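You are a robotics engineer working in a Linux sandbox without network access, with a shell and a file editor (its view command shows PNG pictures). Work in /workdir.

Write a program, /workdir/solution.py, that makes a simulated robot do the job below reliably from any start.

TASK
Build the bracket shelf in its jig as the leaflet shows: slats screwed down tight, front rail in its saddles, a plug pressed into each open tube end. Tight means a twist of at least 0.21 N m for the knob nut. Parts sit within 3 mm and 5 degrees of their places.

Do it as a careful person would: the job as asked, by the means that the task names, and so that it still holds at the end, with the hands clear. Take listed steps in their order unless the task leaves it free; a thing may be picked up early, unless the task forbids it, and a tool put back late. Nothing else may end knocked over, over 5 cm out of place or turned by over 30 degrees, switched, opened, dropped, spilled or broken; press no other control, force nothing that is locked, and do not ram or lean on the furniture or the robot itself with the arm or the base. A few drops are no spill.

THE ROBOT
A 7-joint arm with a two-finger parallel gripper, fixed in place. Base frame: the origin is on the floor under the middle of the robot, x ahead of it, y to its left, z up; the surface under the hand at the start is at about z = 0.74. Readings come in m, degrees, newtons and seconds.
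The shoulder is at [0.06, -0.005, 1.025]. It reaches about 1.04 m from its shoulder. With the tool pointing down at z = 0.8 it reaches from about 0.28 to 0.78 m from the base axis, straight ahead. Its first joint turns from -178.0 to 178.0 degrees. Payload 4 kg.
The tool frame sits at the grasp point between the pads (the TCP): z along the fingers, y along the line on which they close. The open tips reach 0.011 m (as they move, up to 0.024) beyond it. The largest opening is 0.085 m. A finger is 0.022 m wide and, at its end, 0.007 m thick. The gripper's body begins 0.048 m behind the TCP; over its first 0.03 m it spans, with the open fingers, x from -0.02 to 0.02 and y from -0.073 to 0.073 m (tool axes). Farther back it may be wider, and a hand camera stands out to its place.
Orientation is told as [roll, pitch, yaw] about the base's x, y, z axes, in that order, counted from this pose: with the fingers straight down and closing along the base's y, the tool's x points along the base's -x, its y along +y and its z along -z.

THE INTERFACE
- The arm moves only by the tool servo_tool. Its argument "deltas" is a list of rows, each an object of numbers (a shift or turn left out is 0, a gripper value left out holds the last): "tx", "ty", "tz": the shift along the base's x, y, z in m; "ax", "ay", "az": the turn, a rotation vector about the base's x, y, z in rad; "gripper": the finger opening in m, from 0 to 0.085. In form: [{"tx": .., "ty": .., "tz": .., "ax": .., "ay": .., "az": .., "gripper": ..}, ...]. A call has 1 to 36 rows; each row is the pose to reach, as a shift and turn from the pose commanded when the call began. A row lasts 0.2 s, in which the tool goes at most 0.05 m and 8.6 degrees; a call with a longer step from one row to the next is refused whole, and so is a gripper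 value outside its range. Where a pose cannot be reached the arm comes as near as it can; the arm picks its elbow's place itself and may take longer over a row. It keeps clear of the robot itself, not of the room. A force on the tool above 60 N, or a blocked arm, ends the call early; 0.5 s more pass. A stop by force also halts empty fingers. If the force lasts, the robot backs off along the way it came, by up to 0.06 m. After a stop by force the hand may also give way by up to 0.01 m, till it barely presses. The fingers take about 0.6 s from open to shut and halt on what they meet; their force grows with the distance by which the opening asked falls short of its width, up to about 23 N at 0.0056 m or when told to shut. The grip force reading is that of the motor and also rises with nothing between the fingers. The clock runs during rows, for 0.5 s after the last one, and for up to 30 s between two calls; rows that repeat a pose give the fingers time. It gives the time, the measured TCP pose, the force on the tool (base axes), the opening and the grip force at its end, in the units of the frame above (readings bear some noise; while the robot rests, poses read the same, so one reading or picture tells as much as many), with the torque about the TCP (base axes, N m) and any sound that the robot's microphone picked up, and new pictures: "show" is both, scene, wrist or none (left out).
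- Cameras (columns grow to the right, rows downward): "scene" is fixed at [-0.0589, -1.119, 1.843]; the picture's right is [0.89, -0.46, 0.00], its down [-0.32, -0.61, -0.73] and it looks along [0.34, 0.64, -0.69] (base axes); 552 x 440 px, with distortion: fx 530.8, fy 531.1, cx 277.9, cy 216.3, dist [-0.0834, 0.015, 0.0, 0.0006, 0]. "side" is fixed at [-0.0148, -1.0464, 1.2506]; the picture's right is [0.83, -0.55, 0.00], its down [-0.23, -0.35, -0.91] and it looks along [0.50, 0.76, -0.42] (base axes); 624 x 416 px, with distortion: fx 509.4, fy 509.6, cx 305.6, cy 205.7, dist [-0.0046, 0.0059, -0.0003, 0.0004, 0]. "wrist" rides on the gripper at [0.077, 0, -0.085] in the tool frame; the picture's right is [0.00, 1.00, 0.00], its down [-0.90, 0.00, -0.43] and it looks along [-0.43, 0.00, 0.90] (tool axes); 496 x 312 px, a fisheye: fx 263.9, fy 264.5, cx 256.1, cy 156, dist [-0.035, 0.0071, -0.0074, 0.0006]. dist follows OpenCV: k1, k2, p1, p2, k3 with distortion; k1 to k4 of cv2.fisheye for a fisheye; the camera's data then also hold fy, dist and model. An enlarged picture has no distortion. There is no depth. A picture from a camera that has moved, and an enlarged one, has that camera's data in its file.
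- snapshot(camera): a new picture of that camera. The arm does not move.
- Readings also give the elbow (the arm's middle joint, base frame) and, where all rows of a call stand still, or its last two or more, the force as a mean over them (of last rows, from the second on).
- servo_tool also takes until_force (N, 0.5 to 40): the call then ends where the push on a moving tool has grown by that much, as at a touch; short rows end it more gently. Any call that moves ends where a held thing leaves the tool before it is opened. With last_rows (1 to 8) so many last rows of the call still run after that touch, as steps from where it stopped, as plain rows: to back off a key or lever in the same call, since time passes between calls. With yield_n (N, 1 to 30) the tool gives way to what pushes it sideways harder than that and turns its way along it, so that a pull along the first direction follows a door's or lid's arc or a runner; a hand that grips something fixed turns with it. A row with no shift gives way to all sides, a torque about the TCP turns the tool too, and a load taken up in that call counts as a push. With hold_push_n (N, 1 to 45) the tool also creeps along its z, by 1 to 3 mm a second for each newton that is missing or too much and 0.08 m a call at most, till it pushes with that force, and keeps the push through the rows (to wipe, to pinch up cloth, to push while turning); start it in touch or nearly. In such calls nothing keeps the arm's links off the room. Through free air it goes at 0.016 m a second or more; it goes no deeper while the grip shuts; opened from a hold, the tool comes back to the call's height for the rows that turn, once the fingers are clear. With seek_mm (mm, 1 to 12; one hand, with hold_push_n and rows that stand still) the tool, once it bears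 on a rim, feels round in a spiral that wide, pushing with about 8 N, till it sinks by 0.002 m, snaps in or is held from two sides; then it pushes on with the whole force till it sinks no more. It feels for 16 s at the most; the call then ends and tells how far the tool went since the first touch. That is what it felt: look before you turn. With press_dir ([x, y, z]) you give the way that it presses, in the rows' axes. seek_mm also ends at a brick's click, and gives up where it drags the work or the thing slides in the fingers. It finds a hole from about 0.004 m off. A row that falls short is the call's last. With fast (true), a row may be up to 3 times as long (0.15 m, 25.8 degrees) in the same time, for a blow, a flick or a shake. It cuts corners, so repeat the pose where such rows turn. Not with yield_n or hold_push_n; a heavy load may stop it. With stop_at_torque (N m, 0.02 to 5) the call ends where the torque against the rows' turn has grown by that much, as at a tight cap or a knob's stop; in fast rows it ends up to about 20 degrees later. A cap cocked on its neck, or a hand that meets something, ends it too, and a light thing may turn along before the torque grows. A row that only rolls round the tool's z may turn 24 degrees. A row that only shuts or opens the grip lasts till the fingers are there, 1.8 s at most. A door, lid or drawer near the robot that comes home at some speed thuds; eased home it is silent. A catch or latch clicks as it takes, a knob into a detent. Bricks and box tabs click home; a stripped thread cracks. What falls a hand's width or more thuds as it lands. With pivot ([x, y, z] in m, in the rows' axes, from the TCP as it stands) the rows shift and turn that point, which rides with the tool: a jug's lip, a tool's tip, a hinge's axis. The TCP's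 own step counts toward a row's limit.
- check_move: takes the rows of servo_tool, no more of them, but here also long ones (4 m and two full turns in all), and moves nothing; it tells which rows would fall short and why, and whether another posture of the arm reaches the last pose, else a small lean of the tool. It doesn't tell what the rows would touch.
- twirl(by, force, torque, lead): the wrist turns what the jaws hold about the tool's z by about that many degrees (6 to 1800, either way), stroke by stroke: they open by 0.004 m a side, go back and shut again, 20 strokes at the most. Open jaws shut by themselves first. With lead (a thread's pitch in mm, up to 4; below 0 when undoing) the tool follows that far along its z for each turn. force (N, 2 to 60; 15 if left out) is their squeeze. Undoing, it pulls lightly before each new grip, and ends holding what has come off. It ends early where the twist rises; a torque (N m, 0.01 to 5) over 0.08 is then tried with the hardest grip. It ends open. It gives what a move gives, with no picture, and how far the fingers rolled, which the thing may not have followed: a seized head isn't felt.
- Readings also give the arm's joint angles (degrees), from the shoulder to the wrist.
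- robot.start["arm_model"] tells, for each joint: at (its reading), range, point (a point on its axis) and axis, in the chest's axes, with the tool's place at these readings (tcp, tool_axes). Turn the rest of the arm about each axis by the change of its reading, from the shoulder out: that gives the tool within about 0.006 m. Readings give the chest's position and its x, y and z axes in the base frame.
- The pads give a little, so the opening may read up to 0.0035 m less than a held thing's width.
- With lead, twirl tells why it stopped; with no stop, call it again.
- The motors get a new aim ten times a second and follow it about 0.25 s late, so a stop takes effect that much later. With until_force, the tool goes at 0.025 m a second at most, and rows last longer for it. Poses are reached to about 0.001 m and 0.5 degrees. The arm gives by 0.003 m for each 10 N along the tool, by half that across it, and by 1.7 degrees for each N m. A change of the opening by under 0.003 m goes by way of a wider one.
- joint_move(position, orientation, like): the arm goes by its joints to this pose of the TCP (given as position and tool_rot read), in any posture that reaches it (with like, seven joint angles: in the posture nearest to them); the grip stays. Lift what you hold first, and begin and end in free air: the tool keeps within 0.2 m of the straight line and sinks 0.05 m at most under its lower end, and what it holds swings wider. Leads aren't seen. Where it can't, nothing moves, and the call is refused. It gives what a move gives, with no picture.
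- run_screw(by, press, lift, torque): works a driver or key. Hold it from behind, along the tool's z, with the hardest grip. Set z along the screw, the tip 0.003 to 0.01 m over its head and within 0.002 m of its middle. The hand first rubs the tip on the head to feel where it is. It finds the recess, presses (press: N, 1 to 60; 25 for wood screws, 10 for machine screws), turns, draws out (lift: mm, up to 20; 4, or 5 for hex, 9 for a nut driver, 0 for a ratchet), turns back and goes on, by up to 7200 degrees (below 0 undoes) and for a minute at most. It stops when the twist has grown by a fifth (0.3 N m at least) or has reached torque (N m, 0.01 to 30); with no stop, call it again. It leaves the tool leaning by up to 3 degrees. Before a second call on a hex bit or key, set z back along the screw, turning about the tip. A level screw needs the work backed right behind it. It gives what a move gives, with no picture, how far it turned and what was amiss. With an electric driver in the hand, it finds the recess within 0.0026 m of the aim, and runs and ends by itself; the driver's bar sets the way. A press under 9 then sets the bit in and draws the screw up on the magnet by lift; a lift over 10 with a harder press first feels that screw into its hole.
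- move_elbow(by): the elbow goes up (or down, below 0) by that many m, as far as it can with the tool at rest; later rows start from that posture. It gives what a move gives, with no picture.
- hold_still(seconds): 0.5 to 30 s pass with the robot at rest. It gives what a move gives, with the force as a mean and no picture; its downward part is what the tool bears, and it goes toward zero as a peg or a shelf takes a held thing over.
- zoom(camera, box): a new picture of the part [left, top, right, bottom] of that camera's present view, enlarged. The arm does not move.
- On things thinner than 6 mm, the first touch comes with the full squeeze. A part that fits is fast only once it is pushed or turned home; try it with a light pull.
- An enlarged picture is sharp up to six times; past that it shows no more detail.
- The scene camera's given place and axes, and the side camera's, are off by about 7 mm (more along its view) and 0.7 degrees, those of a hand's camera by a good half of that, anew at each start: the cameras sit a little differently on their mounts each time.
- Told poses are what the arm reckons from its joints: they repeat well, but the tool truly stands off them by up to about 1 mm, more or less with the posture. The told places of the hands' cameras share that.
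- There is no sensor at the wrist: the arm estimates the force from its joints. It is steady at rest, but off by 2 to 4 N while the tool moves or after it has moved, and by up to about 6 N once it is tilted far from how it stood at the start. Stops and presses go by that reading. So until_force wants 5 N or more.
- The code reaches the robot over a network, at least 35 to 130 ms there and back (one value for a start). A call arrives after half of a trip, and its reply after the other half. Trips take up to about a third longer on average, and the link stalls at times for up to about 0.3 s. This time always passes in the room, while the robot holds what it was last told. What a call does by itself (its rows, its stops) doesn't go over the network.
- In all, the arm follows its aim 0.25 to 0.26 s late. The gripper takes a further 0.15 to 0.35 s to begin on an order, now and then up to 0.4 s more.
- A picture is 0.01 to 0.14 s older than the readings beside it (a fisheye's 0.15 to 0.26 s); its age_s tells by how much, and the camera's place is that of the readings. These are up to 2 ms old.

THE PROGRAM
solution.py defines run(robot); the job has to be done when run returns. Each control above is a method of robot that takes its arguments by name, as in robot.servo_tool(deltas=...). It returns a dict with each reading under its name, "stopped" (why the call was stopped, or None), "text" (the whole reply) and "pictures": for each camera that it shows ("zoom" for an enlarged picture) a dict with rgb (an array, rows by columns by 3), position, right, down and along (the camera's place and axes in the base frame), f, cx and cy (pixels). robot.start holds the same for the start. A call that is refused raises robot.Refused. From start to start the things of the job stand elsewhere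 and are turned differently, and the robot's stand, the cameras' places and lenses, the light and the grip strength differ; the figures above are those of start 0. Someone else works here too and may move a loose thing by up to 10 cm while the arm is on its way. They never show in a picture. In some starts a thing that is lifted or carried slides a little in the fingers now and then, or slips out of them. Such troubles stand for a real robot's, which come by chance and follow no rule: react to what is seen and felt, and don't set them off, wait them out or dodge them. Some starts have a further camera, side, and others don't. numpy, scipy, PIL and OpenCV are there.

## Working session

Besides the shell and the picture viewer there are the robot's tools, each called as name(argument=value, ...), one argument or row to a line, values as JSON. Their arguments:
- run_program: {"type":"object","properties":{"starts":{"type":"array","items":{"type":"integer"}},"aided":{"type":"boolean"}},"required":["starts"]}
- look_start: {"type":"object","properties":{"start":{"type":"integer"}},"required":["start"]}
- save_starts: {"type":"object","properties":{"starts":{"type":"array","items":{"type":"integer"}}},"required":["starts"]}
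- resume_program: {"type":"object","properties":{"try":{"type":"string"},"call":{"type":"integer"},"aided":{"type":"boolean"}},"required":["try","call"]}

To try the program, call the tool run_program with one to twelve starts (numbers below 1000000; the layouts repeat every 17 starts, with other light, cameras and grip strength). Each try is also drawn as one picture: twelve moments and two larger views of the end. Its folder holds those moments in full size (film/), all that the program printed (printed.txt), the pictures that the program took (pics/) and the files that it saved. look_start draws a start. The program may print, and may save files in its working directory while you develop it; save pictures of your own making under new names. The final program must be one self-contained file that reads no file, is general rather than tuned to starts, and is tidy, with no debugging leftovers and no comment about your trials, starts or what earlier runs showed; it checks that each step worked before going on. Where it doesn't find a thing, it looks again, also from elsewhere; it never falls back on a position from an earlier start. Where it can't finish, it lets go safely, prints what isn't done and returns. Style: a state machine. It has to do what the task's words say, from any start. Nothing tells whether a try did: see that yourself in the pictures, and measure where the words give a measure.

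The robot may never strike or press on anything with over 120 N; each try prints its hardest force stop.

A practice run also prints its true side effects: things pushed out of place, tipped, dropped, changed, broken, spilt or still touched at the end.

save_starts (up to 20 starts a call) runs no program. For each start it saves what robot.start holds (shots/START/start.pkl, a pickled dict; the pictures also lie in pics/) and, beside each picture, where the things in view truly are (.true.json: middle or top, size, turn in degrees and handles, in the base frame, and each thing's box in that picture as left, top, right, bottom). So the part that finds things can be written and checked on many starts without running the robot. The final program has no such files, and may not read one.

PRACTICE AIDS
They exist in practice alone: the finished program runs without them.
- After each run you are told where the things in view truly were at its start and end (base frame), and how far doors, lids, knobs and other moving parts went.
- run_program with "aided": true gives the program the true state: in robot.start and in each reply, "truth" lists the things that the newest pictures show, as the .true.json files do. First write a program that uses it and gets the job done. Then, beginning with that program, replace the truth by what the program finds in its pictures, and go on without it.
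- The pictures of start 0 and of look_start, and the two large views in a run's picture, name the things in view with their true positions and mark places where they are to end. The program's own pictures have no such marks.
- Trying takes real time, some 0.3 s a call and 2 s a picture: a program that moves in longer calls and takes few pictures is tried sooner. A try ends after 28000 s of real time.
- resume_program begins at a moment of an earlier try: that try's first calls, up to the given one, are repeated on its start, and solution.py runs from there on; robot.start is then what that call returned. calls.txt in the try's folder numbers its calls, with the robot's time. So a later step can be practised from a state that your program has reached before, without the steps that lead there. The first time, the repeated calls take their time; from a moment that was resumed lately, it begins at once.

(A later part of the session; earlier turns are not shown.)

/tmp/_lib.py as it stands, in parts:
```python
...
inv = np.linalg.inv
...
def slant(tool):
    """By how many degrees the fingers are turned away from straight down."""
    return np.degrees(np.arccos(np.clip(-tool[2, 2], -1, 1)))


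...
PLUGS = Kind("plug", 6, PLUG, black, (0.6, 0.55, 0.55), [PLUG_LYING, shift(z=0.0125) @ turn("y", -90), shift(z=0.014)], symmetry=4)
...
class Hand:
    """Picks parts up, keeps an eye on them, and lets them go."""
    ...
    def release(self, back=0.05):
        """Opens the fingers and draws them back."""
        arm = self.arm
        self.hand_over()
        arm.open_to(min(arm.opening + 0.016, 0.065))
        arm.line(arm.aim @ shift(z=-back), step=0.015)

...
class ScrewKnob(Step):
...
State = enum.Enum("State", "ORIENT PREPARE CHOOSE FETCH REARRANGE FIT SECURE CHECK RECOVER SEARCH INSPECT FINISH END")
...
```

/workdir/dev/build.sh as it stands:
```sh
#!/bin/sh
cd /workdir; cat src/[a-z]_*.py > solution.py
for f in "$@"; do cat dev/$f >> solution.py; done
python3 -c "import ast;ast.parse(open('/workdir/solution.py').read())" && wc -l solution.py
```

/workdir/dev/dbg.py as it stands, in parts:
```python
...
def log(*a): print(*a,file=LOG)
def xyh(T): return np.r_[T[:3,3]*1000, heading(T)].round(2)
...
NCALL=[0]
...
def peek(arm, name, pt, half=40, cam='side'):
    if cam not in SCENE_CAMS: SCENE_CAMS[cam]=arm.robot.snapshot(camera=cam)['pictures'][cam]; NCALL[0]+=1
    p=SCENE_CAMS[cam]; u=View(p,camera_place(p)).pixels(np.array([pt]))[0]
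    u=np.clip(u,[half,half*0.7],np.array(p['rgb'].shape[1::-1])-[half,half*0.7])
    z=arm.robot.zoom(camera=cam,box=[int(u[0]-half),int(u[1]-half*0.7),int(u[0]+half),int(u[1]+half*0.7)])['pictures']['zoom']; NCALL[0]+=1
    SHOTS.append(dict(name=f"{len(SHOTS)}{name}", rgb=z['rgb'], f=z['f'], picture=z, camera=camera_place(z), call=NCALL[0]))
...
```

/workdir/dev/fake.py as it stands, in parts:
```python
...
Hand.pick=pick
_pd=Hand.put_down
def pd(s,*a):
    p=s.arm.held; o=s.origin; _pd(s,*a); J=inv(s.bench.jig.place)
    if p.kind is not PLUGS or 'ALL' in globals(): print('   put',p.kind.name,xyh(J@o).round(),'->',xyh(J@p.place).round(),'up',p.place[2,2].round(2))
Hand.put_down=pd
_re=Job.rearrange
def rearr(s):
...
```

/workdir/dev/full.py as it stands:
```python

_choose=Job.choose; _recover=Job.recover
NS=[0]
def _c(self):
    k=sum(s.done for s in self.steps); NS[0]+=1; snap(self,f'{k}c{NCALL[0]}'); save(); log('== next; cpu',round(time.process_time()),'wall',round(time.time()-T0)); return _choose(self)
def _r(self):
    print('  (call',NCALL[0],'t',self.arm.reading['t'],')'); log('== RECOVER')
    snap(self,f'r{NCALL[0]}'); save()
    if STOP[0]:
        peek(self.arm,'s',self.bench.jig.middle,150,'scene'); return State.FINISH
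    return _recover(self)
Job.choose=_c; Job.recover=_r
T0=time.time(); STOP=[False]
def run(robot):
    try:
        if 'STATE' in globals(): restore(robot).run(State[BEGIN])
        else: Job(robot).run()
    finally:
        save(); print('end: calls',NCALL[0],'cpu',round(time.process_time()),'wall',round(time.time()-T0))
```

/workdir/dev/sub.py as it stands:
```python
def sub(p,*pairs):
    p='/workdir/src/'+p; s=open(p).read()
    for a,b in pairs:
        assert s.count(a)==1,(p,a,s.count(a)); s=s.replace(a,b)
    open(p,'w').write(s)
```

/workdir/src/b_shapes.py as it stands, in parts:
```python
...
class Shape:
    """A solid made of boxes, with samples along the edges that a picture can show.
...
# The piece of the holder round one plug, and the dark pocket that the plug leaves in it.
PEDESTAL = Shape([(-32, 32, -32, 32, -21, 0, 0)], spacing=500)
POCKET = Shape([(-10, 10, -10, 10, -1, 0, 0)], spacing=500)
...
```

View /workdir/pics/m.png

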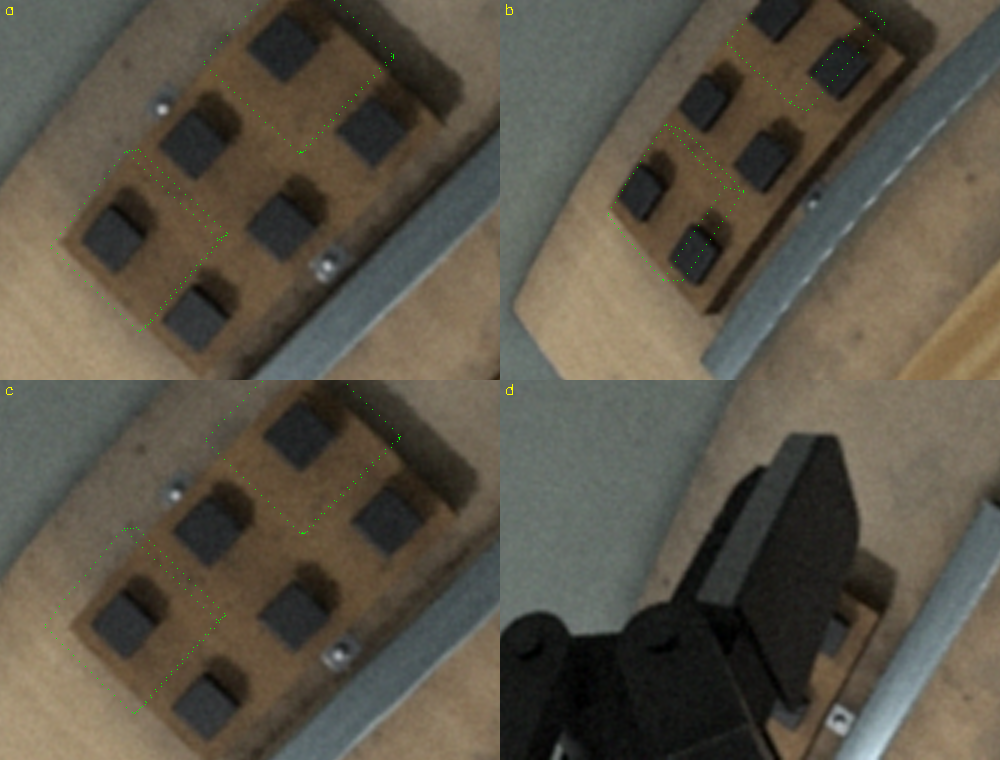

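```bash
cd /workdir; python3 - <<'E'
exec(open('/workdir/dev/sub.py').read())
sub('b_shapes.py',("PEDESTAL = Shape([(-32, 32, -32, 32,","PEDESTAL = Shape([(-30, 30, -30, 30,"))
open('dev/fast.py','w').write('''
def _sec(self): self.hand.release(back=0.04)
ScrewKnob.secure=_sec
ScrewKnob.check=lambda self: True
''')
s=open('dev/full.py').read()
s=s.replace("T0=time.time()","""_pd=Hand.put_down
def _p(s,*a):
    p=s.arm.held; o=s.origin; J=inv(s.bench.jig.place); sl=slant(o@s.arm.grasp); _pd(s,*a)
    (log if p.kind is PLUGS and sl>45 else print)('  put',p.kind.name,xyh(J@o)[:3].round(),'->',xyh(J@p.place)[:3].round(),'slant',round(sl),'call',NCALL[0])
Hand.put_down=_p
T0=time.time()""").replace("log('== next; cpu'","log('== next',k,'cpu'")
s=s.replace("    if STOP[0]:\n        peek(self.arm,'s',self.bench.jig.middle,150,'scene'); return State.FINISH","    peek(self.arm,'s',self.bench.jig.middle,150,'scene')\n    if STOP[0] or self.step.tries>3: return State.FINISH")
open('dev/full.py','w').write(s)
E
dev/build.sh dbg.py full.py fast.py
```

```text
2044 solution.py
```

run_program(
  starts=[13,14,1,8],
)

```text
start 13: the program ran to its end; ended at 1401 s after 862 calls; force stops 0; side effects: none; picture: runs/040_start13/film.png
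truly, at the start (base frame, m): shelf bracket middle [0.196, -0.518, 0.752], turned 129.0 degrees; shelf bracket middle [0.083, -0.51, 0.752], turned -61.0 degrees; pine slat middle [0.606, -0.186, 0.747], turned -52.0 degrees; pine slat middle [0.586, -0.011, 0.747], turned -44.0 degrees; front rail middle [0.735, -0.058, 0.752], turned -50.0 degrees; knob nut middle [0.166, -0.251, 0.75], turned -6.0 degrees; knob nut middle [0.093, -0.427, 0.75], turned -149.0 degrees; knob nut middle [0.118, -0.543, 0.75], turned -137.0 degrees; knob nut middle [0.373, -0.484, 0.75], turned -146.0 degrees; tube plug middle [0.717, 0.168, 0.758], turned -135.0 degrees; tube plug middle [0.677, 0.129, 0.758], turned -135.0 degrees; tube plug middle [0.759, 0.126, 0.758], turned -135.0 degrees; tube plug middle [0.72, 0.086, 0.758], turned -136.0 degrees; tube plug middle [0.802, 0.083, 0.758], turned -135.0 degrees; tube plug middle [0.762, 0.044, 0.758], turned -135.0 degrees
truly, at the end (base frame, m): shelf bracket middle [0.469, -0.176, 0.866], turned -135.0 degrees; shelf bracket middle [0.314, -0.33, 0.866], turned -135.0 degrees; pine slat middle [0.432, -0.294, 0.959], turned -135.0 degrees; pine slat middle [0.374, -0.236, 0.959], turned -136.0 degrees; front rail middle [0.32, -0.193, 0.964], turned -135.0 degrees; knob nut middle [0.51, -0.216, 0.983], turned 72.0 degrees; knob nut middle [0.451, -0.158, 0.983], turned -35.0 degrees; knob nut middle [0.296, -0.312, 0.983], turned -125.0 degrees; knob nut middle [0.354, -0.371, 0.983], turned -154.0 degrees; tube plug middle [0.381, -0.089, 0.939], turned 45.0 degrees; tube plug middle [0.549, -0.255, 0.951], turned -134.0 degrees; tube plug middle [0.619, 0.036, 0.752], turned -135.0 degrees; tube plug middle [0.393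, -0.41, 0.951], turned 135.0 degrees; tube plug middle [0.506, -0.022, 0.752], turned -45.0 degrees; tube plug middle [0.226, -0.243, 0.939], turned 45.0 degrees
  put knob [-274. -158.    0.] -> [125. -75.   0.] slant 0 call 48
back left knob nut: the knob is no longer where it was seen
  (call 312 t 488.6 )
plug in the rail's left end: the plug is no longer where it was seen
  (call 509 t 790.9 )
plug in the rail's left end: the plug is no longer where it was seen
  (call 577 t 901.4 )
plug in the rail's left end: the plug did not snap in
  (call 723 t 1162.7 )
  put plug [-75. 366.  12.] -> [-195.  245.   12.] slant 13 call 730
plug in the rail's left end: the plug did not snap in
  (call 854 t 1388.0 )
  put plug [-195.  245.   12.] -> [-195.  245.   12.] slant 13 call 861
not done: plug in the rail's left end
not done: plug in the rail's right end
end: calls 862 cpu 139 wall 2097

start 14: the program ran to its end; ended at 1182 s after 726 calls; force stops 0; side effects: none; picture: runs/040_start14/film.png
truly, at the start (base frame, m): shelf bracket middle [0.075, -0.636, 0.752], turned 128.0 degrees; shelf bracket middle [-0.034, -0.656, 0.752], turned 36.0 degrees; pine slat middle [0.468, -0.245, 0.747], turned -39.0 degrees; pine slat middle [0.497, -0.112, 0.747], turned -42.0 degrees; front rail middle [0.631, -0.113, 0.752], turned -42.0 degrees; knob nut middle [0.343, -0.588, 0.75], turned 50.0 degrees; knob nut middle [0.088, -0.371, 0.75], turned 13.0 degrees; knob nut middle [0.218, -0.552, 0.75], turned 171.0 degrees; knob nut middle [0.097, -0.652, 0.75], turned -123.0 degrees; tube plug middle [0.611, 0.062, 0.758], turned -135.0 degrees; tube plug middle [0.571, 0.023, 0.758], turned -135.0 degrees; tube plug middle [0.653, 0.02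, 0.758], turned -135.0 degrees; tube plug middle [0.614, -0.02, 0.758], turned -135.0 degrees; tube plug middle [0.696, -0.023, 0.758], turned -135.0 degrees; tube plug middle [0.656, -0.062, 0.758], turned -135.0 degrees
truly, at the end (base frame, m): shelf bracket middle [0.363, -0.281, 0.866], turned -135.0 degrees; shelf bracket middle [0.208, -0.437, 0.866], turned -135.0 degrees; pine slat middle [0.327, -0.4, 0.959], turned -135.0 degrees; pine slat middle [0.267, -0.341, 0.959], turned -135.0 degrees; front rail middle [0.211, -0.303, 0.964], turned -135.0 degrees; knob nut middle [0.249, -0.478, 0.983], turned 107.0 degrees; knob nut middle [0.404, -0.322, 0.983], turned 18.0 degrees; knob nut middle [0.19, -0.419, 0.983], turned 171.0 degrees; knob nut middle [0.345, -0.264, 0.983], turned -99.0 degrees; tube plug middle [0.288, -0.516, 0.951], turned 135.0 degrees; tube plug middle [0.443, -0.361, 0.951], turned 135.0 degrees; tube plug middle [0.121, -0.349, 0.939], turned 45.0 degrees; tube plug middle [0.275, -0.194, 0.939], turned 45.0 degrees; tube plug middle [0.696, -0.023, 0.758], turned -135.0 degrees; tube plug middle [0.4, -0.126, 0.752], turned -45.0 degrees
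  put knob [ -24. -185.    0.] -> [-155. -355.    0.] slant 0 call 46
  put knob [-244. -148.   -0.] -> [125.   5.   0.] slant 0 call 63
  put knob [  89. -124.    0.] -> [125.   5.   0.] slant 15 call 347
plug in the rail's left end: the plug did not snap in
  (call 473 t 767.6 )
  put plug [-76. 364.  12.] -> [-195.  245.   12.] slant 8 call 481
plug in the rail's left end: the place for the plug is not where it should be
  (call 555 t 899.7 )
  put plug [-195.  247.   12.] -> [-195.  245.   12.] slant 13 call 563
plug in the rail's left end: the place for the plug is not where it should be
  (call 637 t 1034.5 )
  put plug [-195.  245.   12.] -> [-195.  245.   12.] slant 13 call 644
plug in the rail's left end: the place for the plug is not where it should be
  (call 718 t 1167.8 )
  put plug [-195.  245.   12.] -> [-195.  245.   12.] slant 14 call 725
not done: plug in the rail's left end
not done: plug in the rail's right end
end: calls 726 cpu 56 wall 1742

start 1: the program ran to its end; ended at 692 s after 466 calls; force stops 0; side effects: none; picture: runs/040_start1/film.png
truly, at the start (base frame, m): shelf bracket middle [0.137, -0.613, 0.752], turned 132.0 degrees; shelf bracket middle [0.034, -0.641, 0.752], turned 124.0 degrees; pine slat middle [0.554, -0.256, 0.747], turned -51.0 degrees; pine slat middle [0.576, -0.135, 0.747], turned -46.0 degrees; front rail middle [0.674, -0.083, 0.752], turned -46.0 degrees; knob nut middle [0.22, -0.471, 0.75], turned 143.0 degrees; knob nut middle [0.376, -0.614, 0.75], turned -169.0 degrees; knob nut middle [0.136, -0.583, 0.75], turned -138.0 degrees; knob nut middle [0.137, -0.67, 0.75], turned -122.0 degrees; tube plug middle [0.682, 0.062, 0.758], turned -135.0 degrees; tube plug middle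 [0.642, 0.023, 0.758], turned -133.0 degrees; tube plug middle [0.724, 0.02, 0.758], turned -135.0 degrees; tube plug middle [0.684, -0.02, 0.758], turned -135.0 degrees; tube plug middle [0.767, -0.023, 0.758], turned -135.0 degrees; tube plug middle [0.727, -0.062, 0.758], turned -135.0 degrees
truly, at the end (base frame, m): shelf bracket middle [0.434, -0.281, 0.866], turned -135.0 degrees; shelf bracket middle [0.278, -0.437, 0.866], turned -135.0 degrees; pine slat middle [0.554, -0.256, 0.747], turned -51.0 degrees; pine slat middle [0.576, -0.135, 0.747], turned -46.0 degrees; front rail middle [0.674, -0.083, 0.752], turned -46.0 degrees; knob nut middle [0.046, -0.608, 0.75], turned 108.0 degrees; knob nut middle [0.376, -0.614, 0.75], turned -169.0 degrees; knob nut middle [0.136, -0.583, 0.75], turned -138.0 degrees; knob nut middle [0.137, -0.67, 0.75], turned -122.0 degrees; tube plug middle [0.358, -0.517, 0.951], turned 136.0 degrees; tube plug middle [0.514, -0.361, 0.951], turned -135.0 degrees; tube plug middle [0.187, -0.346, 0.939], turned 135.0 degrees; tube plug middle [0.347, -0.194, 0.939], turned -135.0 degrees; tube plug middle [0.767, -0.023, 0.758], turned -135.0 degrees; tube plug middle [0.727, -0.062, 0.758], turned -135.0 degrees
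  put knob [-129. -174.    0.] -> [-155. -395.   -0.] slant 0 call 46
plug in the right arm: the plug is not seen at its place
  (call 266 t 406.9 )
plug in the right arm: the plug is not seen at its place
  (call 331 t 497.4 )
plug in the right arm: the plug is not seen at its place
  (call 398 t 594.7 )
plug in the right arm: the plug is not seen at its place
  (call 465 t 691.6 )
not done: plug in the right arm
not done: back slat
not done: front slat
not done: back left knob nut
not done: back right knob nut
not done: front left knob nut
not done: front right knob nut
not done: front rail
not done: plug in the rail's left end
not done: plug in the rail's right end
end: calls 466 cpu 35 wall 936

start 8: the program ran to its end; ended at 1203 s after 765 calls; force stops 0; side effects: none; picture: runs/040_start8/film.png
truly, at the start (base frame, m): shelf bracket middle [0.072, -0.633, 0.752], turned 129.0 degrees; shelf bracket middle [-0.03, -0.667, 0.752], turned 20.0 degrees; pine slat middle [0.42, -0.208, 0.747], turned -39.0 degrees; pine slat middle [0.506, -0.155, 0.747], turned -47.0 degrees; front rail middle [0.529, -0.079, 0.752], turned 135.0 degrees; knob nut middle [0.001, -0.514, 0.75], turned -148.0 degrees; knob nut middle [0.172, -0.285, 0.75], turned -92.0 degrees; knob nut middle [0.082, -0.418, 0.75], turned 78.0 degrees; knob nut middle [0.285, -0.599, 0.75], turned -82.0 degrees; tube plug middle [0.611, 0.062, 0.758], turned -135.0 degrees; tube plug middle [0.571, 0.023, 0.758], turned -135.0 degrees; tube plug middle [0.653, 0.02, 0.758], turned -135.0 degrees; tube plug middle [0.614, -0.02, 0.758], turned -135.0 degrees; tube plug middle [0.696, -0.023, 0.758], turned -135.0 degrees; tube plug middle [0.656, -0.062, 0.758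], turned -135.0 degrees
truly, at the end (base frame, m): shelf bracket middle [0.362, -0.281, 0.866], turned -135.0 degrees; shelf bracket middle [0.207, -0.437, 0.866], turned -135.0 degrees; pine slat middle [0.326, -0.401, 0.959], turned -135.0 degrees; pine slat middle [0.267, -0.341, 0.959], turned -135.0 degrees; front rail middle [0.212, -0.301, 0.964], turned 45.0 degrees; knob nut middle [0.344, -0.263, 0.983], turned -108.0 degrees; knob nut middle [0.403, -0.322, 0.983], turned -27.0 degrees; knob nut middle [0.189, -0.419, 0.983], turned 63.0 degrees; knob nut middle [0.248, -0.478, 0.983], turned -144.0 degrees; tube plug middle [0.287, -0.517, 0.951], turned 135.0 degrees; tube plug middle [0.442, -0.361, 0.951], turned -135.0 degrees; tube plug middle [0.12, -0.35, 0.939], turned 45.0 degrees; tube plug middle [0.275, -0.194, 0.939], turned 45.0 degrees; tube plug middle [0.696, -0.023, 0.758], turned -135.0 degrees; tube plug middle [0.399, -0.128, 0.752], turned -45.0 degrees
  put knob [-215. -184.    0.] -> [-115. -355.    0.] slant 0 call 47
  put knob [-245.  -26.   -0.] -> [125. -35.   0.] slant 0 call 64
  put bracket [-241. -338.   11.] -> [-265. -325.   12.] slant 15 call 121
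  put knob [  56. -168.    0.] -> [  45. -235.    0.] slant 15 call 378
plug in the rail's left end: the plug did not snap in
  (call 513 t 804.0 )
  put plug [-75. 364.  12.] -> [-195.  245.   12.] slant 13 call 521
plug in the rail's left end: the place for the plug is not where it should be
  (call 595 t 933.1 )
  put plug [-195.  245.   12.] -> [-195.  245.   12.] slant 12 call 603
plug in the rail's left end: the place for the plug is not where it should be
  (call 677 t 1063.6 )
  put plug [-194.  244.   12.] -> [-195.  245.   12.] slant 11 call 684
plug in the rail's left end: the place for the plug is not where it should be
  (call 757 t 1189.5 )
  put plug [-195.  245.   12.] -> [-195.  245.   12.] slant 11 call 764
not done: plug in the rail's left end
not done: plug in the rail's right end
end: calls 765 cpu 63 wall 1839
```

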